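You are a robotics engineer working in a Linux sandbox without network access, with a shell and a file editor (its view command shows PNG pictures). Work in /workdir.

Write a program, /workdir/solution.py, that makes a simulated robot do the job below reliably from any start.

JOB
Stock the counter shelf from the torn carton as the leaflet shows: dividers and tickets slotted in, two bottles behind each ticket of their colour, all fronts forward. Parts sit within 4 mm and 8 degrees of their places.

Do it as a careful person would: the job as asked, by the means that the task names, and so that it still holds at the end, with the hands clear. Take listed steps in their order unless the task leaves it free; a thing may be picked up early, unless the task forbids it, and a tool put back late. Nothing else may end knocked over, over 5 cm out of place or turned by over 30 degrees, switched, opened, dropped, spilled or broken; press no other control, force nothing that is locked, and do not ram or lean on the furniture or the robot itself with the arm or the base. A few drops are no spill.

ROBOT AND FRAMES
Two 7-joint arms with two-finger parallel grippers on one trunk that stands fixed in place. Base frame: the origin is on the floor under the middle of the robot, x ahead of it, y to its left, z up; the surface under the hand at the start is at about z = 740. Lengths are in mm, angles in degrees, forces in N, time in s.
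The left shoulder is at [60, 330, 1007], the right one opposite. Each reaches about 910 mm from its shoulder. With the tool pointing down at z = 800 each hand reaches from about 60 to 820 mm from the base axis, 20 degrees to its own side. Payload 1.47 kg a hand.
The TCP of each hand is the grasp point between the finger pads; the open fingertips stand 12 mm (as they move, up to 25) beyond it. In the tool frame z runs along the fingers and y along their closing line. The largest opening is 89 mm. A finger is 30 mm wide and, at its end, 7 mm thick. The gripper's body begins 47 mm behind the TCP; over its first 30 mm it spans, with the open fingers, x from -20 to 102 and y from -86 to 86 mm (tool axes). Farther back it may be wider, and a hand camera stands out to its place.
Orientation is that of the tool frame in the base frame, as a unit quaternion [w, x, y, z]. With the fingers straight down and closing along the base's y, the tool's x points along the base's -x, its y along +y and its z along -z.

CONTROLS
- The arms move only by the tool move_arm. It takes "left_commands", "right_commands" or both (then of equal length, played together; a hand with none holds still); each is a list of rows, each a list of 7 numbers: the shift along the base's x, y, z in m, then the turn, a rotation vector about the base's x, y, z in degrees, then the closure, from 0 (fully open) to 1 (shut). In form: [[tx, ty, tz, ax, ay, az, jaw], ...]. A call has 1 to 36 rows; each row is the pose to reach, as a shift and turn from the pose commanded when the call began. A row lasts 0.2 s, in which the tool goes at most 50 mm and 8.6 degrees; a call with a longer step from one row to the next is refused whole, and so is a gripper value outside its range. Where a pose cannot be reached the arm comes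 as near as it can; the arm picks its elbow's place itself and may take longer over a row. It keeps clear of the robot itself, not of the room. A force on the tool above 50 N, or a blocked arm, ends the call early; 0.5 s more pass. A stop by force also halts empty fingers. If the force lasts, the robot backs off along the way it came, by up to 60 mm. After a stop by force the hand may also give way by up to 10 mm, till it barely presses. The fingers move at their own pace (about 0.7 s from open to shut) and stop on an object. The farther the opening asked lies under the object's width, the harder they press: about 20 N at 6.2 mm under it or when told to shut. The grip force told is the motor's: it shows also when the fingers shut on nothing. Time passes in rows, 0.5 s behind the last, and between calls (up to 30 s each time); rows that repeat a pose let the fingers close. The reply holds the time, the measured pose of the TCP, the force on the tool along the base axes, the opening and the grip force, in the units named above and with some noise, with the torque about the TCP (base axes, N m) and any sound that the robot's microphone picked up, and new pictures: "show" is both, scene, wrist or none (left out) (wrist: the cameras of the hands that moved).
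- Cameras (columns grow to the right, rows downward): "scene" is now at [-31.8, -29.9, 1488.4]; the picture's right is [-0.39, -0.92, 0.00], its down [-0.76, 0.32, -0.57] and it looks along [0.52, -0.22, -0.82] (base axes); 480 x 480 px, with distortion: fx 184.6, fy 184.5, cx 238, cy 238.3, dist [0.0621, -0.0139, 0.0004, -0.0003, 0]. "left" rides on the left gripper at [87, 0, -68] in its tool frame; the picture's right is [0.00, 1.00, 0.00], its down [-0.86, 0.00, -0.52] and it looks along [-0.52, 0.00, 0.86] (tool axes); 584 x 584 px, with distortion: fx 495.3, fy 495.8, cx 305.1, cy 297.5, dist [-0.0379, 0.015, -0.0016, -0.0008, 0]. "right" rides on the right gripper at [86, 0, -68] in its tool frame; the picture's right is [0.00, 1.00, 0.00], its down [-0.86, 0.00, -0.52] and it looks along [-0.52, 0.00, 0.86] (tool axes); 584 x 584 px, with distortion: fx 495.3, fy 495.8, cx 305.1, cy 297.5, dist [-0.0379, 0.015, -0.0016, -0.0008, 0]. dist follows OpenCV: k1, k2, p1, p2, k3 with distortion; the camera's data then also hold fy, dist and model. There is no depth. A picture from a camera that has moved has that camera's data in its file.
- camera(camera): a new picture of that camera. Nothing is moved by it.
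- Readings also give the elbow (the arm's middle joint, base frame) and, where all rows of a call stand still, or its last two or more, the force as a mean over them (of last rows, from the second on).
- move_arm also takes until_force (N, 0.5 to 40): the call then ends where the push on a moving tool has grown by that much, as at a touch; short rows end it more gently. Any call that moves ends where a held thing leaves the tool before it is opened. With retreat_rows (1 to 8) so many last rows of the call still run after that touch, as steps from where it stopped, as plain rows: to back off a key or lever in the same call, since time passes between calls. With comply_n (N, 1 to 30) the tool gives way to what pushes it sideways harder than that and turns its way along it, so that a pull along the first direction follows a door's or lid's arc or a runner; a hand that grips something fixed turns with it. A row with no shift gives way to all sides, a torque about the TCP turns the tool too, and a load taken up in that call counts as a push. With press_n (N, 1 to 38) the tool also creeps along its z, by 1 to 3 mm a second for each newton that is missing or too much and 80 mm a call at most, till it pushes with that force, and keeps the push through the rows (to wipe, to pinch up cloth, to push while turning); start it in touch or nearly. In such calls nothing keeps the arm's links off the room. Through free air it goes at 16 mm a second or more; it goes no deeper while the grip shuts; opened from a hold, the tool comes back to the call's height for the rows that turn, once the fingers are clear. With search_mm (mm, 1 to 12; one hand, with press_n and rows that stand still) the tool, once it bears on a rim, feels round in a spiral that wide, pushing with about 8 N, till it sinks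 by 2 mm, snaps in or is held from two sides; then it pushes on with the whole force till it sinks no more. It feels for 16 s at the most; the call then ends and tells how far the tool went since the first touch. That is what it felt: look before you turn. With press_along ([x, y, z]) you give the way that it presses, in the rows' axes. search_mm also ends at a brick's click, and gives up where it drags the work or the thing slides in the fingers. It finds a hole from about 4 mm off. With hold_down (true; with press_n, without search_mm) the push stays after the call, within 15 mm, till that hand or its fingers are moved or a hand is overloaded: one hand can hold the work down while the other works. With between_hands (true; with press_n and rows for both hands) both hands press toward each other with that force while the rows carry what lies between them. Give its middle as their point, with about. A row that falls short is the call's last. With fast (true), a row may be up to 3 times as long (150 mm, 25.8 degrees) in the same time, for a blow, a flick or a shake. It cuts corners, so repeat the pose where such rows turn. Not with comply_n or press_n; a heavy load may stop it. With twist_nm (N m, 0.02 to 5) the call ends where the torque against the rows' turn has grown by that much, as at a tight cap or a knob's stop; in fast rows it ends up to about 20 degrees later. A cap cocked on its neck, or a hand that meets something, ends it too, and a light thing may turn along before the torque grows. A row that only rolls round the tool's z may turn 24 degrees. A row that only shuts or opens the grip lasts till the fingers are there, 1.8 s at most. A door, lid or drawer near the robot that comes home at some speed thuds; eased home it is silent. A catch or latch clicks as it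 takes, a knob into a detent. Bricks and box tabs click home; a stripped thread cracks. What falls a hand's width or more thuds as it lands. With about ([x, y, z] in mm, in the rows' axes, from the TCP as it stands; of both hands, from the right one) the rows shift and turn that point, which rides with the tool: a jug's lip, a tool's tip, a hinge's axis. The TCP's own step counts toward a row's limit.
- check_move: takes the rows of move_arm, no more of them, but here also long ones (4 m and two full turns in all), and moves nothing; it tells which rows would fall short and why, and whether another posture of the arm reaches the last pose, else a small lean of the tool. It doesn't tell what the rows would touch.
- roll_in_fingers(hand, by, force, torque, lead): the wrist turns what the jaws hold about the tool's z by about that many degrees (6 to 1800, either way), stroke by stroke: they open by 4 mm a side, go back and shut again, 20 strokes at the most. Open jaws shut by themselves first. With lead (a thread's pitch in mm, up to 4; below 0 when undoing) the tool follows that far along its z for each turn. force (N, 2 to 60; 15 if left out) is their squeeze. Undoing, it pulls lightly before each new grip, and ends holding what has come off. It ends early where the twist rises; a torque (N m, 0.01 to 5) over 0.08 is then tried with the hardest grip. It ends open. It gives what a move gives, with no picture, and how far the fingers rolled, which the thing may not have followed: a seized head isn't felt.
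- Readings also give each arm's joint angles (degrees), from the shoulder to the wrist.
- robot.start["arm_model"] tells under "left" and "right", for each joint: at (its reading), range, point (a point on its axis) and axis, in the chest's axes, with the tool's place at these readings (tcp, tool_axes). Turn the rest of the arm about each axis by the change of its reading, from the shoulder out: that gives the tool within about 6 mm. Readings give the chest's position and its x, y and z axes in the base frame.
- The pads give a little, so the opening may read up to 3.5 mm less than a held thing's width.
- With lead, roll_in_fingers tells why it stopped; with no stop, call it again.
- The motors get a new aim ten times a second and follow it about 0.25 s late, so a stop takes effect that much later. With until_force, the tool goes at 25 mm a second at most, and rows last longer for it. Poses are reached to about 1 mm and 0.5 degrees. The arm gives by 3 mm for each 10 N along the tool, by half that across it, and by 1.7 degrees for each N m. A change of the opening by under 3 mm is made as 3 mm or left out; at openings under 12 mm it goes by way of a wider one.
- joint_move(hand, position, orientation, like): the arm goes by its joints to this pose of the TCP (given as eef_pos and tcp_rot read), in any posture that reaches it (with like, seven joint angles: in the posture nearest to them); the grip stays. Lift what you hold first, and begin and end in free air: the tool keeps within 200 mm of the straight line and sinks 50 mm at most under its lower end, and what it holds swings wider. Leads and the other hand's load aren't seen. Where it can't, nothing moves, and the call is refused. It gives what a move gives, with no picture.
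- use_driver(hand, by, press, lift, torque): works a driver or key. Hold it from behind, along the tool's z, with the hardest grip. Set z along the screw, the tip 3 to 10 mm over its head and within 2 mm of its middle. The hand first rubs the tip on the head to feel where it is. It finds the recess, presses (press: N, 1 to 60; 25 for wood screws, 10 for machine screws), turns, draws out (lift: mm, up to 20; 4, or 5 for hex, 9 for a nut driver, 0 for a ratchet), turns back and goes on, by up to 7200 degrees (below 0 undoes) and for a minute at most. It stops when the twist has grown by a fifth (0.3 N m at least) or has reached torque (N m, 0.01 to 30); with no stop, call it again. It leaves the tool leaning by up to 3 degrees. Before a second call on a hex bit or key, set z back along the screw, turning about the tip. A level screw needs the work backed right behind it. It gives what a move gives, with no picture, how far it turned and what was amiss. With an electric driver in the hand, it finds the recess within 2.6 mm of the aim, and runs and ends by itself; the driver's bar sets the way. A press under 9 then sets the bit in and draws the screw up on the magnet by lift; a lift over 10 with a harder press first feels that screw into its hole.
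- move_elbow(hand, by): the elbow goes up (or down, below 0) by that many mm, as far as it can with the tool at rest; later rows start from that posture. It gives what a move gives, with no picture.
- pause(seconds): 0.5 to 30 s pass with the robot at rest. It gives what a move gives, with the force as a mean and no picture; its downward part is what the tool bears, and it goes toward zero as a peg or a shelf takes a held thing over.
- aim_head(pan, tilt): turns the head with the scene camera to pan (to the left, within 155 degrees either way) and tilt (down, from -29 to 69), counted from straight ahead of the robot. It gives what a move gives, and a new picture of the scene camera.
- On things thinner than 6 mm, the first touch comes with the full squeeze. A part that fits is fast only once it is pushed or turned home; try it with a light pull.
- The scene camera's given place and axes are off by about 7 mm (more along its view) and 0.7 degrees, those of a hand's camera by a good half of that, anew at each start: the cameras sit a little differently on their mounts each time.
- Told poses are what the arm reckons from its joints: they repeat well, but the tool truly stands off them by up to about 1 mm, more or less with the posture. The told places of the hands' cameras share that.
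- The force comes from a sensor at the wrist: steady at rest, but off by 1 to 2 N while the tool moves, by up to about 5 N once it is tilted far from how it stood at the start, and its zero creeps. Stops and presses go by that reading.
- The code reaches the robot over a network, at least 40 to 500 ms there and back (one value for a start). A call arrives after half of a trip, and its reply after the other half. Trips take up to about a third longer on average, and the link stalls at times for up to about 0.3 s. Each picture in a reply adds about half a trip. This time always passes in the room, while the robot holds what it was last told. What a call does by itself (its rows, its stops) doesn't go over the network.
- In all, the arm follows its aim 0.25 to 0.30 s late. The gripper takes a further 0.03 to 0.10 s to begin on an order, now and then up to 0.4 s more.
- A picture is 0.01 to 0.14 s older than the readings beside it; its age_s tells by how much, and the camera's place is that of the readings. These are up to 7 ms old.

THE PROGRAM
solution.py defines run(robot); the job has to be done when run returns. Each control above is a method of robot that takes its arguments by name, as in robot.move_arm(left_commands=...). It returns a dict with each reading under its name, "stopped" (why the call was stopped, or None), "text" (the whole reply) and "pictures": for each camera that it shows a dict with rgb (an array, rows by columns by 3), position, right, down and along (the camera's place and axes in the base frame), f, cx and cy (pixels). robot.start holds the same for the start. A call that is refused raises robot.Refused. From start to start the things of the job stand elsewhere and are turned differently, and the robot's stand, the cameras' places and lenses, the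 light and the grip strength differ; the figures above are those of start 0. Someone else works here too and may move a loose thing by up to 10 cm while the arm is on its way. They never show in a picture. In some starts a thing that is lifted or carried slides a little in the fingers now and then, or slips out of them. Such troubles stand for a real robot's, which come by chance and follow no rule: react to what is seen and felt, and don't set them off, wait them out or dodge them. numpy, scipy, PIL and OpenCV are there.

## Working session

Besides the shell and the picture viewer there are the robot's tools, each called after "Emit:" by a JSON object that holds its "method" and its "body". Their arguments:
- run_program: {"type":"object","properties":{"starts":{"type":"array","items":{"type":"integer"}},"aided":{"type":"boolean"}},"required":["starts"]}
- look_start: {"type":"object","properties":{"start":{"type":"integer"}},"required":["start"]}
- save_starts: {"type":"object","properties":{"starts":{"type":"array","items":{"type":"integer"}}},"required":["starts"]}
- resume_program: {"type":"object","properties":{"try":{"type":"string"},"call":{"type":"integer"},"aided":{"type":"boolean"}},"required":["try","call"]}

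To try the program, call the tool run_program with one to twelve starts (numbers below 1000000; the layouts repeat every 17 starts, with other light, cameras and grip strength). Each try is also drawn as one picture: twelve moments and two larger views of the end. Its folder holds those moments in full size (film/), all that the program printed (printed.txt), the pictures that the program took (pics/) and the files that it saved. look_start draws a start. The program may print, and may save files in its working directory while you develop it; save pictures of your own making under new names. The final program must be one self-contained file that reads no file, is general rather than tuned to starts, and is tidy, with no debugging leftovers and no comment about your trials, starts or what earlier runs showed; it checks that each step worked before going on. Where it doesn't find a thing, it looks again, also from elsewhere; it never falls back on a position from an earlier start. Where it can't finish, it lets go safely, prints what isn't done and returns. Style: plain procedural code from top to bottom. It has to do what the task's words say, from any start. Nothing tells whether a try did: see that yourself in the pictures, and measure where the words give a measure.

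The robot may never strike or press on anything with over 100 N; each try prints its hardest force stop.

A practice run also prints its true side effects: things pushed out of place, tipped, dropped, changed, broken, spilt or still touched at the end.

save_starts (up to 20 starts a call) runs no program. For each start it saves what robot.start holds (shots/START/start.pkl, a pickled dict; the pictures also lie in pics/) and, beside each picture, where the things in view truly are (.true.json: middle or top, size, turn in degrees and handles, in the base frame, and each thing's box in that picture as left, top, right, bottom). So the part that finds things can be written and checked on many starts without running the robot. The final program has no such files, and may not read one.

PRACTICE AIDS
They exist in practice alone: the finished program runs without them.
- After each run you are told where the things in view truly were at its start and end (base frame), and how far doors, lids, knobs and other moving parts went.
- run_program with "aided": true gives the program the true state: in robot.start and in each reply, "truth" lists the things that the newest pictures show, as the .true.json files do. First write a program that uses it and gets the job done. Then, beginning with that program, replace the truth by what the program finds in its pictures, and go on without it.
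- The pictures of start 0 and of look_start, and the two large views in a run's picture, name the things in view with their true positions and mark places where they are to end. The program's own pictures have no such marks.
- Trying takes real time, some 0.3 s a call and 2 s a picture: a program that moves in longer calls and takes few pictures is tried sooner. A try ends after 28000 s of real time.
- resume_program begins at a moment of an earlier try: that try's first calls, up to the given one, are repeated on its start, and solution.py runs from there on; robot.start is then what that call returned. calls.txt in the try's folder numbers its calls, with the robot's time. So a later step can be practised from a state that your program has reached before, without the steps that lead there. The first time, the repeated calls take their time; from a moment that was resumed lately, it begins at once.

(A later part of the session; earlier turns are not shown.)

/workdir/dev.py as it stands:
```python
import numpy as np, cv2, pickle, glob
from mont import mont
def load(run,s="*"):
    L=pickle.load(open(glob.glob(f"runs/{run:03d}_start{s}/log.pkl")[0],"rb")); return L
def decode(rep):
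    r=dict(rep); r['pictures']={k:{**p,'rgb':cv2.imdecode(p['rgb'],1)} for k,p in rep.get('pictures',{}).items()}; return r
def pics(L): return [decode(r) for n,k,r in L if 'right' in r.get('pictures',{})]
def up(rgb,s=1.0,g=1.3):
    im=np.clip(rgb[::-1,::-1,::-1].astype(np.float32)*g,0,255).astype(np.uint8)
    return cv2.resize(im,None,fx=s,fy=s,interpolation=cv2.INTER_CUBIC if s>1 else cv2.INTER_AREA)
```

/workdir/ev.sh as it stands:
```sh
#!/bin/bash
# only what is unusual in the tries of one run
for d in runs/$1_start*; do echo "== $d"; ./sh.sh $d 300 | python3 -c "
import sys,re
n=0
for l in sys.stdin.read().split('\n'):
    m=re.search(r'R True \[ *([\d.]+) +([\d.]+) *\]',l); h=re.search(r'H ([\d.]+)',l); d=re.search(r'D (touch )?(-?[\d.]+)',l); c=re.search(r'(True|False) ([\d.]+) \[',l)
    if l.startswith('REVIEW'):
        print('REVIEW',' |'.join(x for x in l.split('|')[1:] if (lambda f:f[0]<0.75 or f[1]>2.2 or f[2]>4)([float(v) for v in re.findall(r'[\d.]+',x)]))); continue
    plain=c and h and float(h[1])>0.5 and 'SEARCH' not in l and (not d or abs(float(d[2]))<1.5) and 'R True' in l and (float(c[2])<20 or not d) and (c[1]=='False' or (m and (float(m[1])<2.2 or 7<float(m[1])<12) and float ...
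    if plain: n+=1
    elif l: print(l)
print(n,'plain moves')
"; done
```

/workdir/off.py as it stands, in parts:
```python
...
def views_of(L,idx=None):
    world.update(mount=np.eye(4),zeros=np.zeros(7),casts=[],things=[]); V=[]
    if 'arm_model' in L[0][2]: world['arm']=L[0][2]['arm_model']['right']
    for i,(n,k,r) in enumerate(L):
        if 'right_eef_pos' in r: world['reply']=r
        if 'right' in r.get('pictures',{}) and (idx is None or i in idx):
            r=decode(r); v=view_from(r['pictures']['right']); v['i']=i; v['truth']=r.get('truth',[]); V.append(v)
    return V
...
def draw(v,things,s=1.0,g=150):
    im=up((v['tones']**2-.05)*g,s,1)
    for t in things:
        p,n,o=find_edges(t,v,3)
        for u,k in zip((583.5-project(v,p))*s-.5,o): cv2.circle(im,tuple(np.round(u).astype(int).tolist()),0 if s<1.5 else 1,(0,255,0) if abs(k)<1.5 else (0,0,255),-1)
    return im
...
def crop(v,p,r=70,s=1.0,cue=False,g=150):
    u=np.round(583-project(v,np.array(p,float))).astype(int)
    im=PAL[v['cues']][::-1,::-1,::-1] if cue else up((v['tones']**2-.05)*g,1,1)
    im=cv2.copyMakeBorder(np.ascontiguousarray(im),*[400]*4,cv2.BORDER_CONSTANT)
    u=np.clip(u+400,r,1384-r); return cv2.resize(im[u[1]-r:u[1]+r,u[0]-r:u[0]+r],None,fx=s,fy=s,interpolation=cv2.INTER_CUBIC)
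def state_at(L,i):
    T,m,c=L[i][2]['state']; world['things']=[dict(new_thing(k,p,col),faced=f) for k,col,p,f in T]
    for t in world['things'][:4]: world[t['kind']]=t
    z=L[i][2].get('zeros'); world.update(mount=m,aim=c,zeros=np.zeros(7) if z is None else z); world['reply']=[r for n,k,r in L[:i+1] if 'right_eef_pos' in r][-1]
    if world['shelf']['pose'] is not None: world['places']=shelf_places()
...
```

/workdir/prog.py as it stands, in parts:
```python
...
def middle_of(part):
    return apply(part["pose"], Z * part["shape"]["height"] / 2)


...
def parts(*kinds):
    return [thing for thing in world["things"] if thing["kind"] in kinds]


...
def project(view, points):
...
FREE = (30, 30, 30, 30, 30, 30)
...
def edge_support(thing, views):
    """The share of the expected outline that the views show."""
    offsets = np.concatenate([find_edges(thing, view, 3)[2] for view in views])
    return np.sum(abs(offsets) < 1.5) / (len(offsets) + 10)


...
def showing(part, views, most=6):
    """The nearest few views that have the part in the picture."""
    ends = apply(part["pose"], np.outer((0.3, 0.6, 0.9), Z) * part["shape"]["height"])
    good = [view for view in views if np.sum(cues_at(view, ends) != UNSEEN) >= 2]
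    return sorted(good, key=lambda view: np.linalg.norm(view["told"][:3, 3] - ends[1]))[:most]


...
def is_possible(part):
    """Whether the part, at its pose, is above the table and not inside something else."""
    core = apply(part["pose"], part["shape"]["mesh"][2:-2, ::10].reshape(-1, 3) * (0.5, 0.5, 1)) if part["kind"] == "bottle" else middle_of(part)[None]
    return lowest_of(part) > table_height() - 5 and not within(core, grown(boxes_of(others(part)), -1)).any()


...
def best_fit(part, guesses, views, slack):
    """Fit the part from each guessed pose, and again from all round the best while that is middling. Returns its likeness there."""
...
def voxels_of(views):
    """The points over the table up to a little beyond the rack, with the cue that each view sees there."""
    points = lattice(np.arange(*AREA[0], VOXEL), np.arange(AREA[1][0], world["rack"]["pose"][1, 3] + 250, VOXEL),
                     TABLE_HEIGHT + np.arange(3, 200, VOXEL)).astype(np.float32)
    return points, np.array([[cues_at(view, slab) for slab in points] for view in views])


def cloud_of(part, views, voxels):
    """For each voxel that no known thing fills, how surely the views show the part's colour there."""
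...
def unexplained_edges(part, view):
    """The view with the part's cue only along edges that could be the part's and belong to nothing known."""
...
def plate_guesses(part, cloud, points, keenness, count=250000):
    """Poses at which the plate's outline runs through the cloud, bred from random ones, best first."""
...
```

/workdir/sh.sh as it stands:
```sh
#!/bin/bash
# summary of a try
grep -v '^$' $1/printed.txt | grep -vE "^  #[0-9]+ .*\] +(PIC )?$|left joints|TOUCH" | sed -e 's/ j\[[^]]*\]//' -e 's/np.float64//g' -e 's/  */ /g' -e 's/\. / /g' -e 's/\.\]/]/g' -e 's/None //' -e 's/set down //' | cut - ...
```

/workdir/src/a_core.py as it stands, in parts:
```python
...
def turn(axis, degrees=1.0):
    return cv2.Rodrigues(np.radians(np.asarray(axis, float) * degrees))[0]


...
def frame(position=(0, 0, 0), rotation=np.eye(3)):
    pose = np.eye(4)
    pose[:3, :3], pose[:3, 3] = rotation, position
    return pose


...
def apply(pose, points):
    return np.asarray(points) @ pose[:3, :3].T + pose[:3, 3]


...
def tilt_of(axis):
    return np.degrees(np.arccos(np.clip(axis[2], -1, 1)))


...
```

View /workdir/v/a.png

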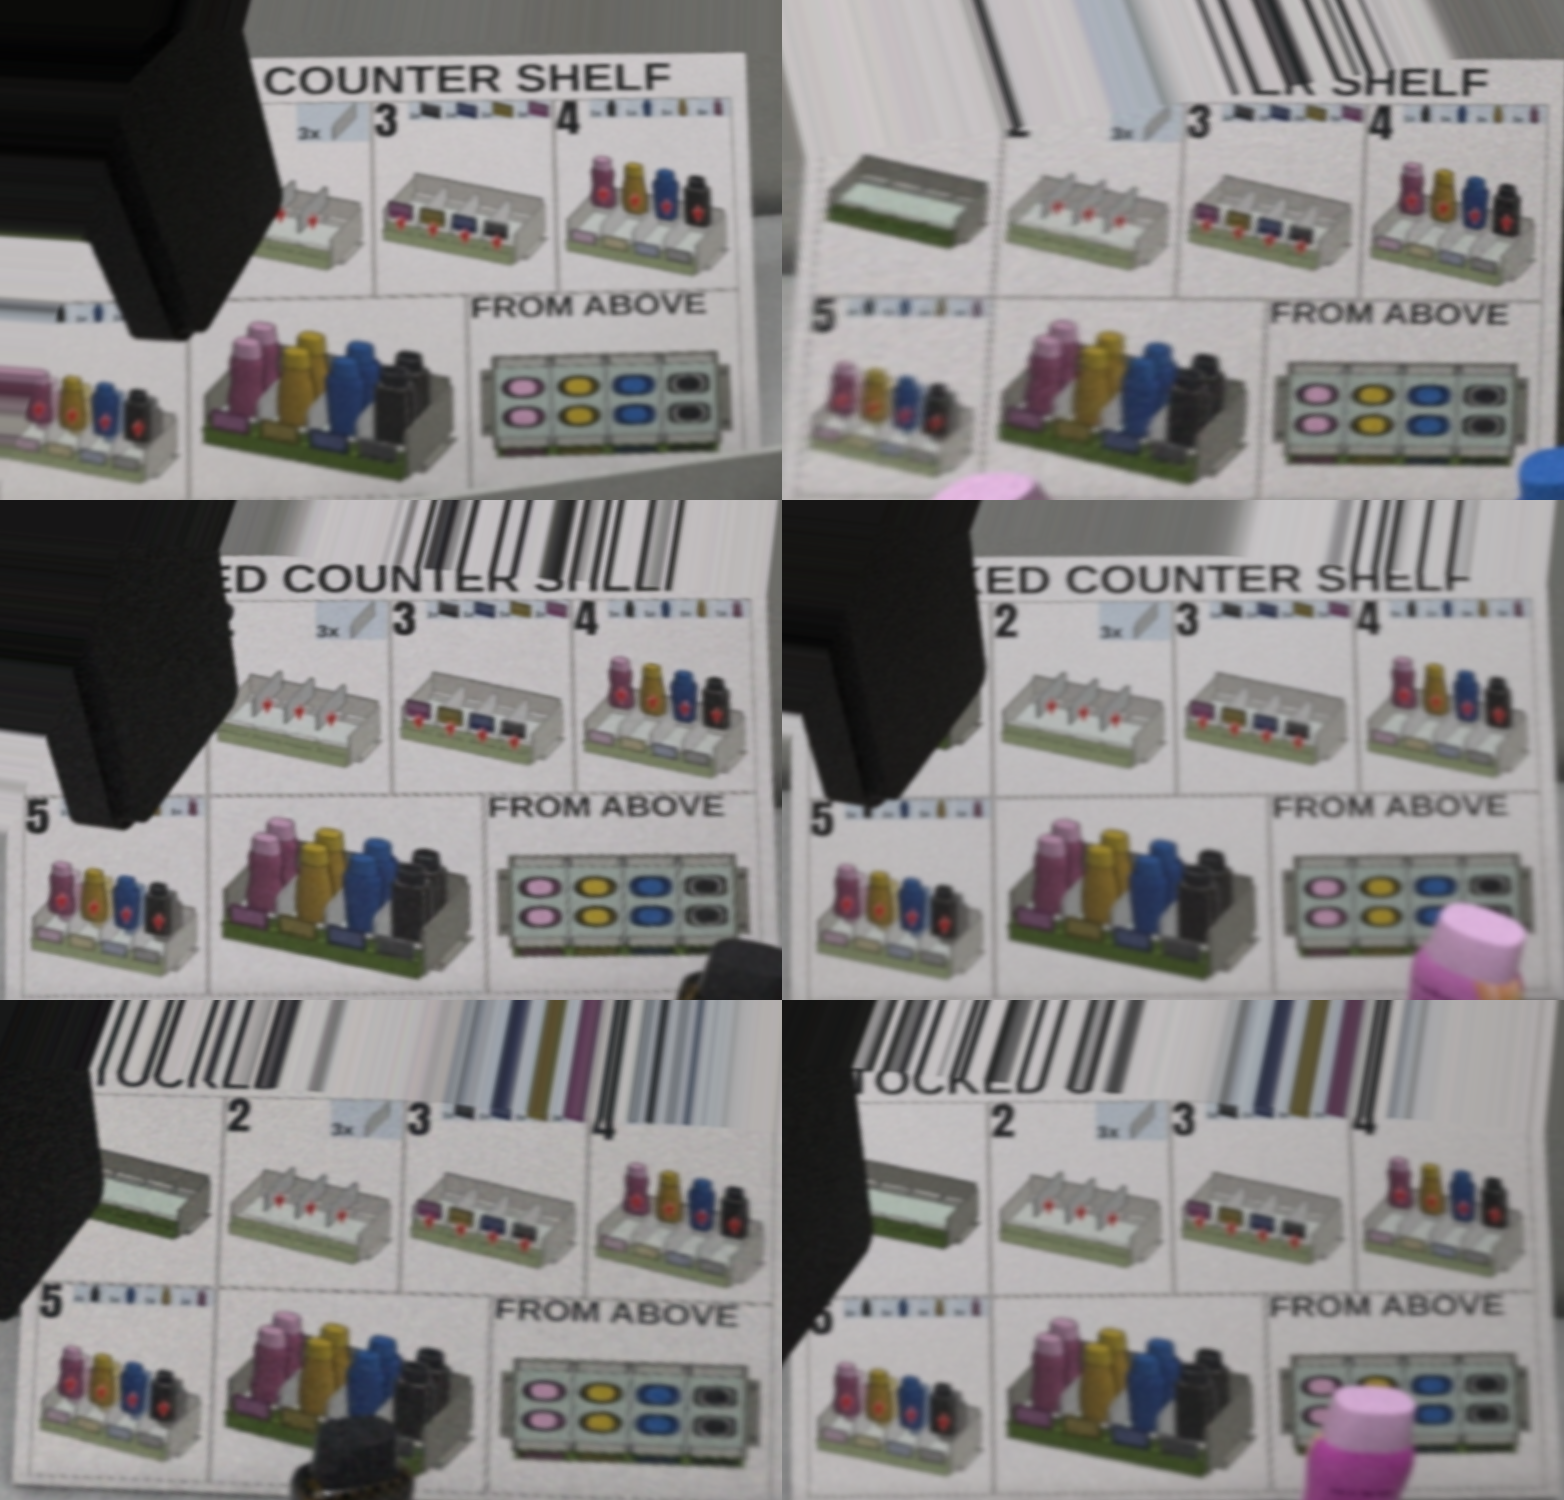

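Emit:
{"method": "run_program", "body": {"starts": [110,122,123,124,125,126]}}

```text
start 110: the program ran to its end; ended at 1644 s after 502 calls; force stops 0; side effects: none; picture: runs/026_start110/film.png
truly, at the start (base frame, mm): shelf divider middle [635.0, 150.0, 777.0], turned -90.0 degrees; shelf divider middle [635.0, 108.0, 777.0], turned -90.0 degrees; shelf divider middle [635.0, 66.0, 777.0], turned -90.0 degrees; shelf ticket middle [610.0, -22.0, 769.0], turned -90.0 degrees; travel shampoo middle [505.0, -276.0, 807.0], turned 32.0 degrees; travel shampoo middle [733.0, -649.0, 812.0], turned -150.0 degrees; shelf ticket middle [710.0, -22.0, 769.0], turned -90.0 degrees; travel shampoo middle [676.0, -499.0, 812.0], turned -23.0 degrees; travel shampoo middle [836.0, -529.0, 807.0], turned -145.0 degrees; shelf ticket middle [560.0, -22.0, 769.0], turned -90.0 degrees; travel shampoo middle [492.0, -394.0, 807.0], turned -92.0 degrees; travel shampoo middle [568.0, -650.0, 812.0], turned -77.0 degrees; shelf ticket middle [660.0, -22.0, 769.0], turned -90.0 degrees; travel shampoo middle [610.0, -778.0, 807.0], turned -128.0 degrees; travel shampoo middle [568.0, -533.0, 812.0], turned -160.0 degrees
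truly, at the end (base frame, mm): shelf divider middle [615.0, -320.0, 799.0], turned -90.0 degrees; shelf divider middle [615.0, -250.0, 799.0], turned -90.0 degrees; shelf divider middle [615.0, -180.0, 799.0], turned -90.0 degrees; shelf ticket middle [539.0, -145.0, 781.0], turned -90.0 degrees; travel shampoo middle [638.0, -146.0, 837.0], turned -88.0 degrees; travel shampoo middle [593.0, -145.0, 837.0], turned -88.0 degrees; shelf ticket middle [539.0, -215.0, 781.0], turned -90.0 degrees; travel shampoo middle [638.0, -215.0, 837.0], turned -89.0 degrees; travel shampoo middle [592.0, -215.0, 837.0], turned -89.0 degrees; shelf ticket middle [538.0, -285.0, 782.0], turned -90.0 degrees; travel shampoo middle [638.0, -285.0, 837.0], turned -87.0 degrees; travel shampoo middle [593.0, -284.0, 837.0], turned -88.0 degrees; shelf ticket middle [539.0, -355.0, 781.0], turned -90.0 degrees; travel shampoo middle [593.0, -354.0, 837.0], turned -89.0 degrees; travel shampoo middle [639.0, -355.0, 837.0], turned -88.0 degrees; torn carton middle [651.0, -574.0, 782.0], turned -90.0 degrees

start 122: the program ran to its end; ended at 1346 s after 451 calls; force stops 0; side effects: none; picture: runs/026_start122/film.png
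truly, at the start (base frame, mm): shelf divider middle [585.0, 150.0, 777.0], turned -90.0 degrees; shelf divider middle [585.0, 108.0, 777.0], turned -90.0 degrees; shelf divider middle [585.0, 66.0, 777.0], turned -90.0 degrees; shelf ticket middle [560.0, -22.0, 769.0], turned -90.0 degrees; travel shampoo middle [558.0, -586.0, 812.0], turned -175.0 degrees; travel shampoo middle [574.0, -661.0, 812.0], turned -46.0 degrees; shelf ticket middle [660.0, -22.0, 769.0], turned -90.0 degrees; travel shampoo middle [735.0, -220.0, 807.0], turned -45.0 degrees; shelf ticket middle [510.0, -22.0, 769.0], turned -90.0 degrees; travel shampoo middle [383.0, -657.0, 807.0], turned 174.0 degrees; travel shampoo middle [705.0, -398.0, 807.0], turned -82.0 degrees; shelf ticket middle [610.0, -22.0, 769.0], turned -90.0 degrees; travel shampoo middle [676.0, -647.0, 812.0], turned 79.0 degrees; travel shampoo middle [415.0, -547.0, 807.0], turned 176.0 degrees
truly, at the end (base frame, mm): shelf divider middle [565.0, -320.0, 799.0], turned -90.0 degrees; shelf divider middle [565.0, -250.0, 799.0], turned -90.0 degrees; shelf divider middle [565.0, -180.0, 799.0], turned -90.0 degrees; shelf ticket middle [488.0, -145.0, 782.0], turned -90.0 degrees; travel shampoo middle [587.0, -145.0, 837.0], turned -89.0 degrees; travel shampoo middle [543.0, -145.0, 837.0], turned -89.0 degrees; shelf ticket middle [489.0, -214.0, 781.0], turned -90.0 degrees; travel shampoo middle [543.0, -215.0, 837.0], turned -89.0 degrees; travel shampoo middle [589.0, -216.0, 837.0], turned -90.0 degrees; shelf ticket middle [489.0, -284.0, 781.0], turned -90.0 degrees; travel shampoo middle [543.0, -285.0, 837.0], turned -89.0 degrees; travel shampoo middle [588.0, -284.0, 837.0], turned -90.0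 degrees; shelf ticket middle [489.0, -355.0, 781.0], turned -90.0 degrees; travel shampoo middle [543.0, -354.0, 837.0], turned -90.0 degrees; travel shampoo middle [588.0, -357.0, 837.0], turned -90.0 degrees; torn carton middle [601.0, -574.0, 782.0], turned -90.0 degrees

start 123: the program ran to its end; ended at 1740 s after 545 calls; force stops 0; side effects: none; picture: runs/026_start123/film.png
truly, at the start (base frame, mm): shelf divider middle [585.0, 200.0, 777.0], turned -90.0 degrees; shelf divider middle [585.0, 158.0, 777.0], turned -90.0 degrees; shelf divider middle [585.0, 116.0, 777.0], turned -90.0 degrees; shelf ticket middle [560.0, 28.0, 769.0], turned -90.0 degrees; travel shampoo middle [411.0, -323.0, 807.0], turned 106.0 degrees; travel shampoo middle [579.0, -476.0, 812.0], turned 91.0 degrees; shelf ticket middle [660.0, 28.0, 769.0], turned -90.0 degrees; travel shampoo middle [523.0, -550.0, 812.0], turned 71.0 degrees; travel shampoo middle [699.0, -212.0, 807.0], turned 85.0 degrees; shelf ticket middle [510.0, 28.0, 769.0], turned -90.0 degrees; travel shampoo middle [883.0, -465.0, 807.0], turned 66.0 degrees; travel shampoo middle [537.0, -740.0, 807.0], turned 11.0 degrees; shelf ticket middle [610.0, 28.0, 769.0], turned -90.0 degrees; travel shampoo middle [320.0, -242.0, 807.0], turned 174.0 degrees; travel shampoo middle [398.0, -167.0, 807.0], turned 70.0 degrees
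truly, at the end (base frame, mm): shelf divider middle [565.0, -270.0, 799.0], turned -90.0 degrees; shelf divider middle [565.0, -200.0, 799.0], turned -90.0 degrees; shelf divider middle [565.0, -130.0, 799.0], turned -90.0 degrees; shelf ticket middle [489.0, -95.0, 781.0], turned -90.0 degrees; travel shampoo middle [588.0, -95.0, 837.0], turned -89.0 degrees; travel shampoo middle [542.0, -95.0, 837.0], turned -91.0 degrees; shelf ticket middle [490.0, -165.0, 782.0], turned -90.0 degrees; travel shampoo middle [543.0, -165.0, 837.0], turned -90.0 degrees; travel shampoo middle [588.0, -165.0, 837.0], turned -91.0 degrees; shelf ticket middle [488.0, -235.0, 782.0], turned -90.0 degrees; travel shampoo middle [589.0, -235.0, 837.0], turned -90.0 degrees; travel shampoo middle [543.0, -236.0, 837.0], turned -90.0 degrees; shelf ticket middle [489.0, -304.0, 781.0], turned -90.0 degrees; travel shampoo middle [543.0, -306.0, 837.0], turned -91.0 degrees; travel shampoo middle [590.0, -306.0, 837.0], turned -90.0 degrees; torn carton middle [601.0, -524.0, 782.0], turned -90.0 degrees

start 124: the program ran to its end; ended at 1369 s after 505 calls; force stops 0; side effects: none; picture: runs/026_start124/film.png
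truly, at the start (base frame, mm): shelf divider middle [585.0, 150.0, 777.0], turned -90.0 degrees; shelf divider middle [585.0, 108.0, 777.0], turned -90.0 degrees; shelf divider middle [585.0, 66.0, 777.0], turned -90.0 degrees; shelf ticket middle [560.0, -22.0, 769.0], turned -90.0 degrees; travel shampoo middle [714.0, -248.0, 807.0], turned 11.0 degrees; travel shampoo middle [323.0, -622.0, 807.0], turned 172.0 degrees; shelf ticket middle [660.0, -22.0, 769.0], turned -90.0 degrees; travel shampoo middle [543.0, -509.0, 812.0], turned 162.0 degrees; travel shampoo middle [383.0, -330.0, 807.0], turned 179.0 degrees; shelf ticket middle [510.0, -22.0, 769.0], turned -90.0 degrees; travel shampoo middle [594.0, -790.0, 807.0], turned -132.0 degrees; travel shampoo middle [689.0, -606.0, 812.0], turned -35.0 degrees; shelf ticket middle [610.0, -22.0, 769.0], turned -90.0 degrees; travel shampoo middle [411.0, -519.0, 807.0], turned -47.0 degrees; travel shampoo middle [405.0, -446.0, 807.0], turned -174.0 degrees
truly, at the end (base frame, mm): shelf divider middle [564.0, -180.0, 799.0], turned -90.0 degrees; shelf divider middle [585.0, 120.0, 780.0], turned -90.0 degrees; shelf divider middle [585.0, 90.0, 770.0], turned -90.0 degrees; shelf ticket middle [560.0, -22.0, 769.0], turned -90.0 degrees; travel shampoo middle [714.0, -248.0, 807.0], turned 11.0 degrees; shelf ticket middle [660.0, -22.0, 769.0], turned -90.0 degrees; travel shampoo middle [543.0, -509.0, 812.0], turned 162.0 degrees; travel shampoo middle [383.0, -330.0, 807.0], turned 179.0 degrees; shelf ticket middle [510.0, -22.0, 769.0], turned -90.0 degrees; travel shampoo middle [594.0, -790.0, 807.0], turned -132.0 degrees; travel shampoo middle [689.0, -606.0, 812.0], turned -35.0 degrees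; shelf ticket middle [610.0, -22.0, 769.0], turned -90.0 degrees; travel shampoo middle [411.0, -519.0, 807.0], turned -47.0 degrees; travel shampoo middle [405.0, -446.0, 807.0], turned -174.0 degrees; torn carton middle [601.0, -574.0, 782.0], turned -90.0 degrees

start 125: the program ran to its end; ended at 1291 s after 433 calls; force stops 0; side effects: none; picture: runs/026_start125/film.png
truly, at the start (base frame, mm): shelf divider middle [585.0, 150.0, 777.0], turned -90.0 degrees; shelf divider middle [585.0, 108.0, 777.0], turned -90.0 degrees; shelf divider middle [585.0, 66.0, 777.0], turned -90.0 degrees; shelf ticket middle [560.0, -22.0, 769.0], turned -90.0 degrees; travel shampoo middle [411.0, -520.0, 807.0], turned 144.0 degrees; travel shampoo middle [643.0, -684.0, 812.0], turned 20.0 degrees; shelf ticket middle [660.0, -22.0, 769.0], turned -90.0 degrees; travel shampoo middle [536.0, -632.0, 812.0], turned 175.0 degrees; travel shampoo middle [684.0, -205.0, 807.0], turned 1.0 degrees; shelf ticket middle [510.0, -22.0, 769.0], turned -90.0 degrees; travel shampoo middle [487.0, -417.0, 807.0], turned 133.0 degrees; travel shampoo middle [696.0, -493.0, 812.0], turned -38.0 degrees; shelf ticket middle [610.0, -22.0, 769.0], turned -90.0 degrees; travel shampoo middle [415.0, -395.0, 807.0], turned -86.0 degrees; travel shampoo middle [700.0, -365.0, 807.0], turned -77.0 degrees
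truly, at the end (base frame, mm): shelf divider middle [565.0, -320.0, 799.0], turned -90.0 degrees; shelf divider middle [566.0, -250.0, 799.0], turned -90.0 degrees; shelf divider middle [565.0, -180.0, 799.0], turned -90.0 degrees; shelf ticket middle [489.0, -144.0, 781.0], turned -90.0 degrees; travel shampoo middle [588.0, -144.0, 837.0], turned -90.0 degrees; travel shampoo middle [542.0, -145.0, 837.0], turned -87.0 degrees; shelf ticket middle [489.0, -215.0, 781.0], turned -90.0 degrees; travel shampoo middle [543.0, -215.0, 837.0], turned -91.0 degrees; travel shampoo middle [588.0, -214.0, 837.0], turned -91.0 degrees; shelf ticket middle [489.0, -285.0, 781.0], turned -90.0 degrees; travel shampoo middle [589.0, -285.0, 837.0], turned -89.0 degrees; travel shampoo middle [543.0, -284.0, 837.0], turned -91.0 degrees; shelf ticket middle [489.0, -355.0, 781.0], turned -90.0 degrees; travel shampoo middle [543.0, -354.0, 837.0], turned -89.0 degrees; travel shampoo middle [589.0, -355.0, 837.0], turned -91.0 degrees; torn carton middle [609.0, -581.0, 782.0], turned -90.0 degrees

start 126: the program ran to its end; ended at 1539 s after 531 calls; force stops 0; side effects: none; picture: runs/026_start126/film.png
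truly, at the start (base frame, mm): shelf divider middle [635.0, 250.0, 777.0], turned -90.0 degrees; shelf divider middle [635.0, 208.0, 777.0], turned -90.0 degrees; shelf divider middle [635.0, 166.0, 777.0], turned -90.0 degrees; shelf ticket middle [610.0, 78.0, 769.0], turned -90.0 degrees; travel shampoo middle [847.0, -424.0, 807.0], turned -81.0 degrees; travel shampoo middle [620.0, -544.0, 812.0], turned -117.0 degrees; shelf ticket middle [710.0, 78.0, 769.0], turned -90.0 degrees; travel shampoo middle [730.0, -420.0, 812.0], turned 50.0 degrees; travel shampoo middle [802.0, -24.0, 807.0], turned -90.0 degrees; shelf ticket middle [560.0, 78.0, 769.0], turned -90.0 degrees; travel shampoo middle [427.0, -205.0, 807.0], turned 99.0 degrees; travel shampoo middle [508.0, -219.0, 807.0], turned -116.0 degrees; shelf ticket middle [660.0, 78.0, 769.0], turned -90.0 degrees; travel shampoo middle [714.0, -551.0, 812.0], turned 175.0 degrees; travel shampoo middle [729.0, -136.0, 807.0], turned 155.0 degrees
truly, at the end (base frame, mm): shelf divider middle [615.0, -219.0, 799.0], turned -90.0 degrees; shelf divider middle [615.0, -149.0, 799.0], turned -90.0 degrees; shelf divider middle [615.0, -79.0, 799.0], turned -90.0 degrees; shelf ticket middle [539.0, -45.0, 781.0], turned -90.0 degrees; travel shampoo middle [637.0, -45.0, 837.0], turned -89.0 degrees; travel shampoo middle [592.0, -45.0, 837.0], turned -90.0 degrees; shelf ticket middle [539.0, -115.0, 781.0], turned -90.0 degrees; travel shampoo middle [637.0, -114.0, 837.0], turned -87.0 degrees; travel shampoo middle [593.0, -115.0, 837.0], turned -89.0 degrees; shelf ticket middle [540.0, -185.0, 781.0], turned -90.0 degrees; travel shampoo middle [637.0, -185.0, 837.0], turned -90.0 degrees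; travel shampoo middle [593.0, -185.0, 837.0], turned -90.0 degrees; shelf ticket middle [539.0, -254.0, 781.0], turned -90.0 degrees; travel shampoo middle [592.0, -255.0, 837.0], turned -90.0 degrees; travel shampoo middle [638.0, -253.0, 837.0], turned -90.0 degrees; torn carton middle [650.0, -494.0, 782.0], turned -90.0 degrees
```

```bash
cd /workdir && ./sh.sh runs/026_start124 300
```

```text
CAL 14 0.87 [ 0 -0.12 -0.04 0.09 -0.03 0.12 -0 ] [ 565.8 -250.2 740 ] [586 49.8 740.1]
divider True 0.0 [ 0 0 43] lean 0 0 24 24 [ 566 -180 770] | H 0.92
 #72 t181.9 move_ [586.1, 66.2, 915.2] w0.0 F[-0.3, 0.0, -0.5] ['stopped in row 5 (right hand): the held thing left the tool; the commanded pose is now the measured one'] | R lost
RECHECK divider 0.95 4.7 10.8
STOCK [('divider', None, None)]
divider True 9.0 [-2 -0 43] lean 14 10 13 24 [ 566 -180 770] | H 0.9 | MISS -22.2 13.7 | R missed True [294.4 10.4]
divider True 3.4 [-1 0 43] lean 5 5 18 24 [ 566 -180 770] | H 0.92 | D touch 3.4
 #144 t400.3 move_ [563.7, -178.7, 815.4] w4.4 F[-4.0, -4.4, 9.6] ['the right tool went since the first touch: [-1.4, 0.2, -0.1]'] | SEARCH 3.0 | R True [0.9 0.3]
divider True 2.1 [-2 -0 43] lean 14 10 24 24 [ 566 -250 770] | H 0.92 | MISS -16.2 23.9 | R missed True [364.6 11.2]
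RECHECK ticket yellow 0.87 4.5 2.0
STOCK [('divider', None, None)]
divider True 2.3 [-2 -0 43] lean 15 10 24 24 [ 566 -250 770] | H 0.88 | MISS -16.2 23.9 | R missed True [364.6 12.5]
STOCK [('divider', None, None)]
divider True 2.5 [-2 -0 43] lean 16 10 24 24 [ 566 -250 770] | H 0.9 | MISS -14.8 23.5 | R missed True [365.4 12.8]
STOCK [('divider', None, None)]
divider True 2.5 [-2 -0 43] lean 16 10 24 24 [ 566 -250 770] | H 0.9 | MISS -12.7 24.4 | R missed True [365.8 15.5]
STOCK [('divider', None, None)]
divider True 4.8 [-3 -0 42] lean 21 15 24 24 [ 566 -250 770] | H 0.92 | MISS -12.4 24.4 | R missed True [366.5 18 ]
RECHECK ticket pink 0.91 2.0 2.2
STOCK [('divider', None, None)]
divider True 5.3 [-3 -0 42] lean 23 15 24 24 [ 566 -250 770] | H 0.92 | MISS -8.6 23.9 | R missed True [370.2 25.4]
RECHECK ticket pink 0.92 2.3 2.2
STOCK [('divider', None, ([564.0, -174.0, 799.0], 11))]
RECHECK ticket yellow 0.83 3.4 8.0
STOCK [('divider', None, None)]
Not done: a divider is not in its place.
Not done: a divider is not in its place.
Not done: pink ticket is not in its place.
Not done: yellow ticket is not in its place.
Not done: blue ticket is not in its place.
Not done: black ticket is not in its place.
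Not done: pink bottle is not in its place.
Not done: yellow bottle is not in its place.
Not done: blue bottle is not in its place.
Not done: black bottle is not in its place.
Not done: pink bottle is not in its place.
Not done: yellow bottle is not in its place.
Not done: blue bottle is not in its place.
Not done: black bottle is not in its place.
CPU 252
```

```bash
cd /workdir && ./ev.sh 026 | awk '/start124/{s=1} /start125/{s=0} !s' | cut -c1-220
```

```text
== runs/026_start110
CAL 14 0.86 [-0 0.08 0.42 0.05 -0.1 -0.09 -0 ] [ 615.1 -246.6 739.7] [633 53.6 739.6]
bottle pink True 1.2 [ 0 0 100] lean 0 0 51 51 [ 637 -141 770] | H 0.76 | D touch 1.5 | R True [0.8 0 ]
bottle pink True 26.3 [ 4 0 122] lean 20 20 50 44 [ 581 -142 770] | H 0.44 | R missed True [523.5 62.1]
bottle pink True 26.3 [ 4 0 122] lean 20 20 50 44 [ 581 -142 770] | H 0.53 | D touch -0.4 | R True [11.2 0 ]
bottle yellow False 42.8 [ 6 0 121] lean 30 30 61 61 [ 500 -540 740] | H 0.59 | D touch -0.3 | R True [341.6 78.9]
CPU 97
20 plain moves
== runs/026_start122
CAL 14 0.9 [ 0 -0.13 0.05 -0.06 0.04 0.07 -0 ] [ 565.3 -251.3 740 ] [585.6 48.6 740 ]
bottle yellow True 0.4 [ 0 0 100] lean 0 0 51 51 [ 588 -216 770] | H 0.5 | D touch 0.0 | R True [1.2 0 ]
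bottle pink True 20.4 [ 0 0 108] lean 0 0 51 38 [ 532 -146 770] | H 0.62 | D touch -0.2 | R True [10.7 0 ]
bottle yellow False 40.0 [ 0 -5 97] lean 25 25 66 66 [ 400 -560 740] | H 0.46 | D touch -0.6 | R True [374 89.8]
bottle blue True 18.8 [ 0 0 108] lean 0 0 51 38 [ 532 -286 770] | H 0.68 | D touch 0.0 | R True [12.7 0 ]
CPU 77
16 plain moves
== runs/026_start123
CAL 14 0.88 [ 0 -0.12 0.03 -0.03 0.05 0.05 -0 ] [ 566.2 -200.2 740 ] [586.1 99.7 740.1]
ticket pink True 0.0 [ 0 0 46] lean 0 0 24 24 [490 -95 760] | H 0.81 | D touch 2.4
 #137 t415.8 move_ [485.3, -97.1, 809.4] w4.4 F[-1.2, 0.1, 0.5] ['the right tool went since the first touch: [-4.3, -1.8, -1.0]', 'stopped in row 1 (right hand): it sank and bears again, or is held from two sides; the co
ticket blue True 0.0 [ 0 -0 46] lean 1 0 24 24 [ 490 -235 760] | H 0.81 | D touch 1.7 | R True [2 7.1]
ticket black True 7.0 [ 0 -0 46] lean 0 0 24 13 [ 490 -305 760] | H 0.54 | D -0.1 | R True [2.1 7.4]
ticket black True 21.4 [ 0 -0 55] lean 7 0 24 18 [ 490 -305 760] | H 0.46 | R True [0.4 0.2]
bottle pink True 0.0 [ 0 0 100] lean 0 0 51 51 [589 -95 770] | H 0.64 | D touch 0.8 | R True [2.9 0 ]
bottle yellow True 1.0 [ 0 0 100] lean 0 0 51 51 [ 589 -165 770] | H 0.64 | D touch 0.0 | R True [2.2 0 ]
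bottle blue False 51.1 [ 0 6 83] lean 35 35 67 73 [ 400 -500 740] | H 0.45 | D touch 1.3 | R True [327.7 85 ]
bottle blue True 0.0 [ 0 0 100] lean 0 0 51 51 [ 589 -235 770] | H 0.63 | D touch 1.0 | R True [3.2 0 ]
bottle blue False 30.7 [ 0 0 97] lean 0 0 73 73 [ 400 -660 740] | H 0.75 | D touch -0.1 | R True [450.5 90.2]
bottle black True 20.9 [ 0 0 108] lean 0 0 51 40 [ 533 -305 770] | H 0.64 | D touch 0.7 | R True [11.8 0 ]
CPU 94
17 plain moves
== runs/026_start125
CAL 14 0.85 [ 0 -0.05 -0.03 0.08 0 -0.03 0 ] [ 565.6 -250.2 739.6] [586.2 49.8 739.6]
bottle pink True 0.0 [ 0 0 100] lean 0 0 51 51 [ 588 -145 770] | H 0.48 | D touch 0.4 | R True [1.2 0 ]
bottle pink True 16.4 [ 0 0 108] lean 0 0 51 40 [ 532 -145 770] | H 0.5 | D touch -0.8 | R True [11.3 0 ]
CPU 78
17 plain moves
== runs/026_start126
CAL 14 0.9 [-0 -0.07 -0.03 0.01 0.05 0.01 -0 ] [ 614.6 -148.9 739.3] [634.4 151 739.6]
divider True 32.1 [-9 -0 47] lean 45 45 24 24 [ 615 -219 769] | H 0.91 | D touch 0.3 | R True [0.8 0.5]
ticket yellow True 0.0 [ 0 -0 46] lean 0 0 24 24 [ 539 -114 759] | H 0.87 | D 0.1 | R True [2.4 6.8]
ticket black True 5.4 [ 2 0 47] lean 10 10 24 24 [ 539 -254 759] | H 0.42 | R missed True [354.5 0.5]
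ticket black True 5.4 [ 2 0 47] lean 10 10 24 24 [ 539 -254 759] | H 0.46 | D -0.2 | R True [0.5 0.2]
bottle pink False 39.8 [ 0 -5 97] lean 25 25 67 67 [ 440 -440 739] | H 0.52 | D touch -0.6 | R True [441.8 88.7]
bottle yellow False 41.6 [ 0 -5 97] lean 25 25 66 66 [ 440 -440 739] | H 0.64 | D touch 0.0 | R True [380.7 89.1]
bottle blue True 0.5 [ 0 0 100] lean 0 0 51 51 [ 637 -184 769] | H 0.79 | D touch 0.7 | R True [2.3 0 ]
bottle yellow True 20.6 [ 0 0 108] lean 0 0 51 38 [ 581 -114 769] | H 0.76 | D touch -0.3 | R True [12.7 0 ]
bottle black True 21.1 [ 1 0 123] lean 5 5 50 44 [ 581 -254 769] | H 0.61 | D touch -0.1 | R True [10 0]
CPU 97
17 plain moves
```

```bash
cd /workdir && python3 - <<'EOF'
from off import *
L=load(26,124); cams=[i for i,(n,k,r) in enumerate(L) if n=='camera']; c=[i for i in cams if i>72]; print(c[:25])
V=views_of(L,cams[:28:4]+c[:4]+c[19:22]+c[-19:-15]); V=V[7:]; state_at(L,c[19])
ims=[crop(v,(585,95,775),130,1.5) for v in V]; ims.append(ims[0]*0)
cv2.imwrite('v/a.png',np.vstack([np.hstack(ims[k:k+4]) for k in (0,4,8)]))
for p in parts('divider'): print(None if p['pose'] is None else (middle_of(p).round(1),tilt_of(p['pose'][:3,2])))
EOF
```

```text
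[76, 78, 80, 82, 84, 86, 88, 90, 92, 94, 96, 98, 100, 102, 104, 106, 108, 110, 112, 114, 116, 118, 121, 126, 128]
None
(array([585.7, 112.5, 777. ]), np.float64(10.806503090665846))
(array([586. , 149.9, 777. ]), np.float64(0.006746110014690202))
```

View /workdir/v/a.png

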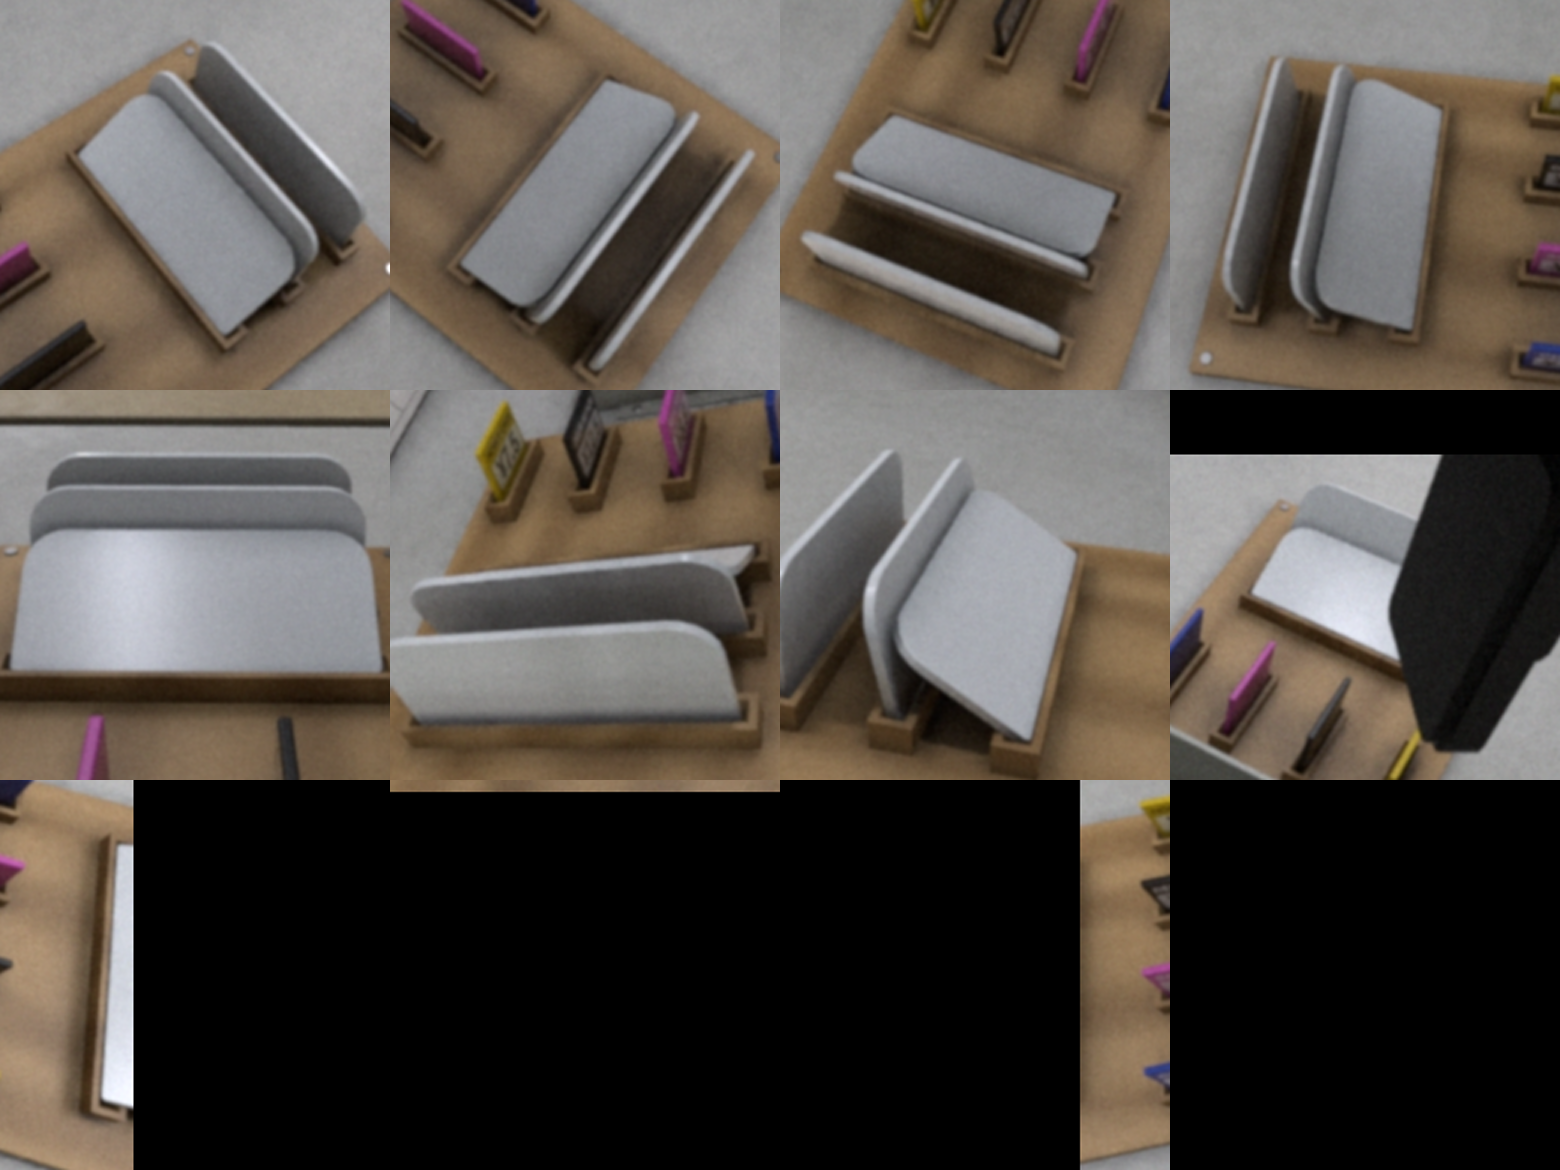

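```bash
cd /workdir && cat > t42.py <<'EOF'
from off import *
L=load(26,124); cams=[i for i,(n,k,r) in enumerate(L) if n=='camera']; c=[i for i in cams if i>72]
V=views_of(L,cams[:28:4]+c[:19]); V=V[7:]; state_at(L,c[22]); part=parts('divider')[0]
part['pose']=frame((586,90,770),turn(X,-58))@frame(-Z*29); print(best_fit(part,[part['pose']],V,FREE),middle_of(part),tilt_of(part['pose'][:3,2])); true=part['pose']; c0=middle_of(part)
N=showing(part,V); print([(v['i'],round(edge_support(part,[v]),2)) for v in N],is_possible(part))
ims=[]
for v in N[:4]:
    im=cv2.copyMakeBorder(draw(v,[part],1.6),*[400]*4,0); u=np.round((583-project(v,c0))*1.6+400).astype(int).clip(200,1500); ims.append(im[u[1]-200:u[1]+200,u[0]-200:u[0]+200])
E=[unexplained_edges(part,v) for v in V]; vox=voxels_of(E); cloud=cloud_of(part,E,vox); d=np.linalg.norm(vox[0]-np.r_[586,66,770],axis=-1)
for near in (70,1000):
    G=plate_guesses(part,cloud*np.exp(-d/near/15),vox[0],np.exp(-d/near))
    print([(int(np.linalg.norm(apply(g,Z*29)-c0)),round(tilt_of(Z*abs(g[:3,1]@true[:3,1]))),round(tilt_of(Z*abs(g[:3,0]@true[:3,0])))) for g in G])
ims+=[crop(v,c0,125,1.6,cue=True) for v in E if v['i'] in [n['i'] for n in N[:4]]]
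cv2.imwrite('v/a.png',np.vstack([np.hstack(ims[k:k+4]) for k in range(0,8,4)]))
EOF
python3 t42.py
```

```text
0.9552469135802469 [585.84640714  87.47307098 773.41293884] 57.409840232657025
[(80, np.float64(0.77)), (78, np.float64(0.91)), (82, np.float64(0.89)), (76, np.float64(0.92)), (88, np.float64(0.91)), (86, np.float64(0.92))] True
[(264, 56, 90), (264, 54, 90), (264, 60, 89), (278, 54, 90), (279, 55, 90), (300, 56, 89), (301, 56, 90), (298, 57, 89), (174, 25, 2), (265, 60, 88), (269, 58, 88), (300, 60, 88)]
[(980, 2, 2), (914, 48, 5), (921, 48, 5), (982, 1, 2), (977, 4, 7), (980, 4, 2), (976, 4, 7), (915, 50, 1), (909, 48, 3), (909, 47, 3), (973, 1, 1), (971, 2, 3)]
```

View /workdir/v/a.png

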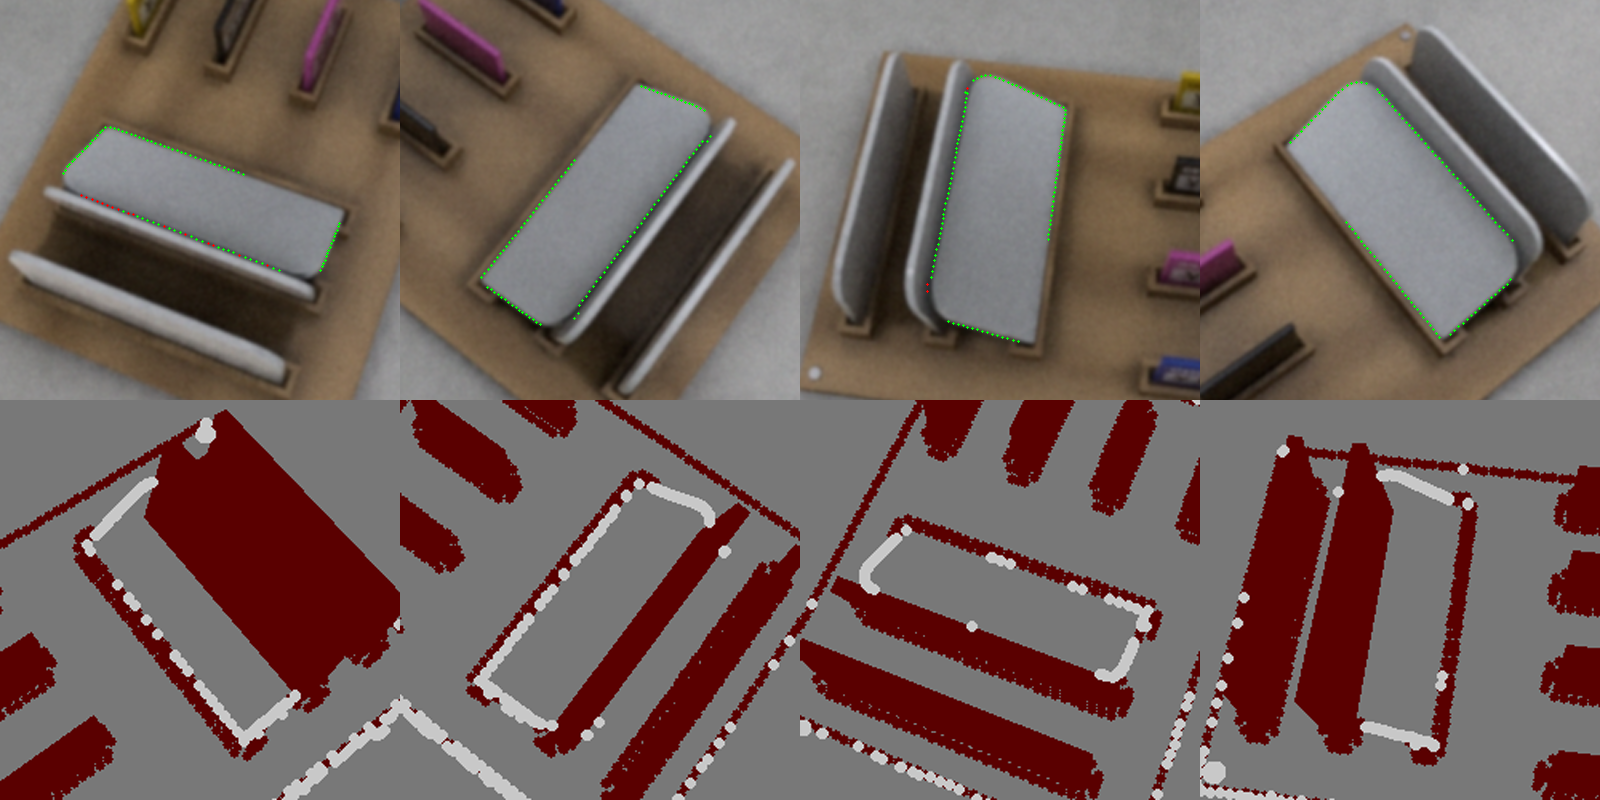

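```bash
cd /workdir && cat exp5.py; for d in runs/0{1,2}*_start*; do grep -hE "^PLAN|left the tool" $d/printed.txt | grep -B1 "left the tool" | grep -v '^--' | awk -v d=${d#runs/} '/^PLAN/{p=$2" "$3; next} {match($0,/row [0-9]+/); print d,p,$4,$5,$6,substr($0,RSTART,RLENGTH)}'; done | cut -c1-120
```

```text
_lower, _move, _seen = lower, move, []
_rng = None
_CHANCE = dict(divider=0.0, ticket=0.0, bottle=0.5)
def lower(part, target):
    global move, _rng
    if _rng is None:
        _rng = np.random.default_rng(int(world["robot"].start["pictures"]["right"]["rgb"].sum()))
    first = not any(part is p for p in _seen)
    _seen.append(part)
    if not first or _rng.random() > _CHANCE[part["kind"]]:
        return _lower(part, target)
    def cut(poses, *a, **k):
        n = int(_rng.uniform(1.5, len(poses) + 1)); _move(poses[:n]); _move([], opening() + 14, hold=4); print("CUT", len(_LOG), n, len(poses), measured_pose()[:3, 3].round()); return "lost"
    move = cut
    try: return _lower(part, target)
    finally: move = _move
013_start7 divider None [530.4, 165.0, 888.6] row 7
014_start7  [586.5, 206.6, 867.9] row 2
017_start4 bottle pink [520.7, -51.0, 1036.9] row 18
017_start7 ticket pink [609.8, 77.2, 908.5] row 5
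018_start5  [520.2, -52.7, 904.5] row 8
023_start100 bottle blue [340.6, -545.5, 1022.5] row 12
023_start101 bottle yellow [441.8, -379.1, 1022.1] row 24
023_start101 bottle black [417.8, -817.3, 1016.7] row 5
023_start102 bottle pink [724.2, -691.7, 990.9] row 5
024_start107 bottle black [370.0, -348.6, 1023.3] row 12
024_start113 bottle blue [672.1, -480.5, 992.2] row 5
024_start116 ticket blue [382.5, -193.1, 906.6] row 15
024_start120 bottle black [339.1, -57.0, 1000.9] row 5
025_start117 ticket yellow [659.1, -20.3, 904.4] row 5
025_start117 bottle black [670.7, -494.2, 1007.9] row 5
025_start117 bottle black [665.9, -493.2, 981.5] row 4
026_start124 divider None [586.1, 66.2, 915.2] row 5
```

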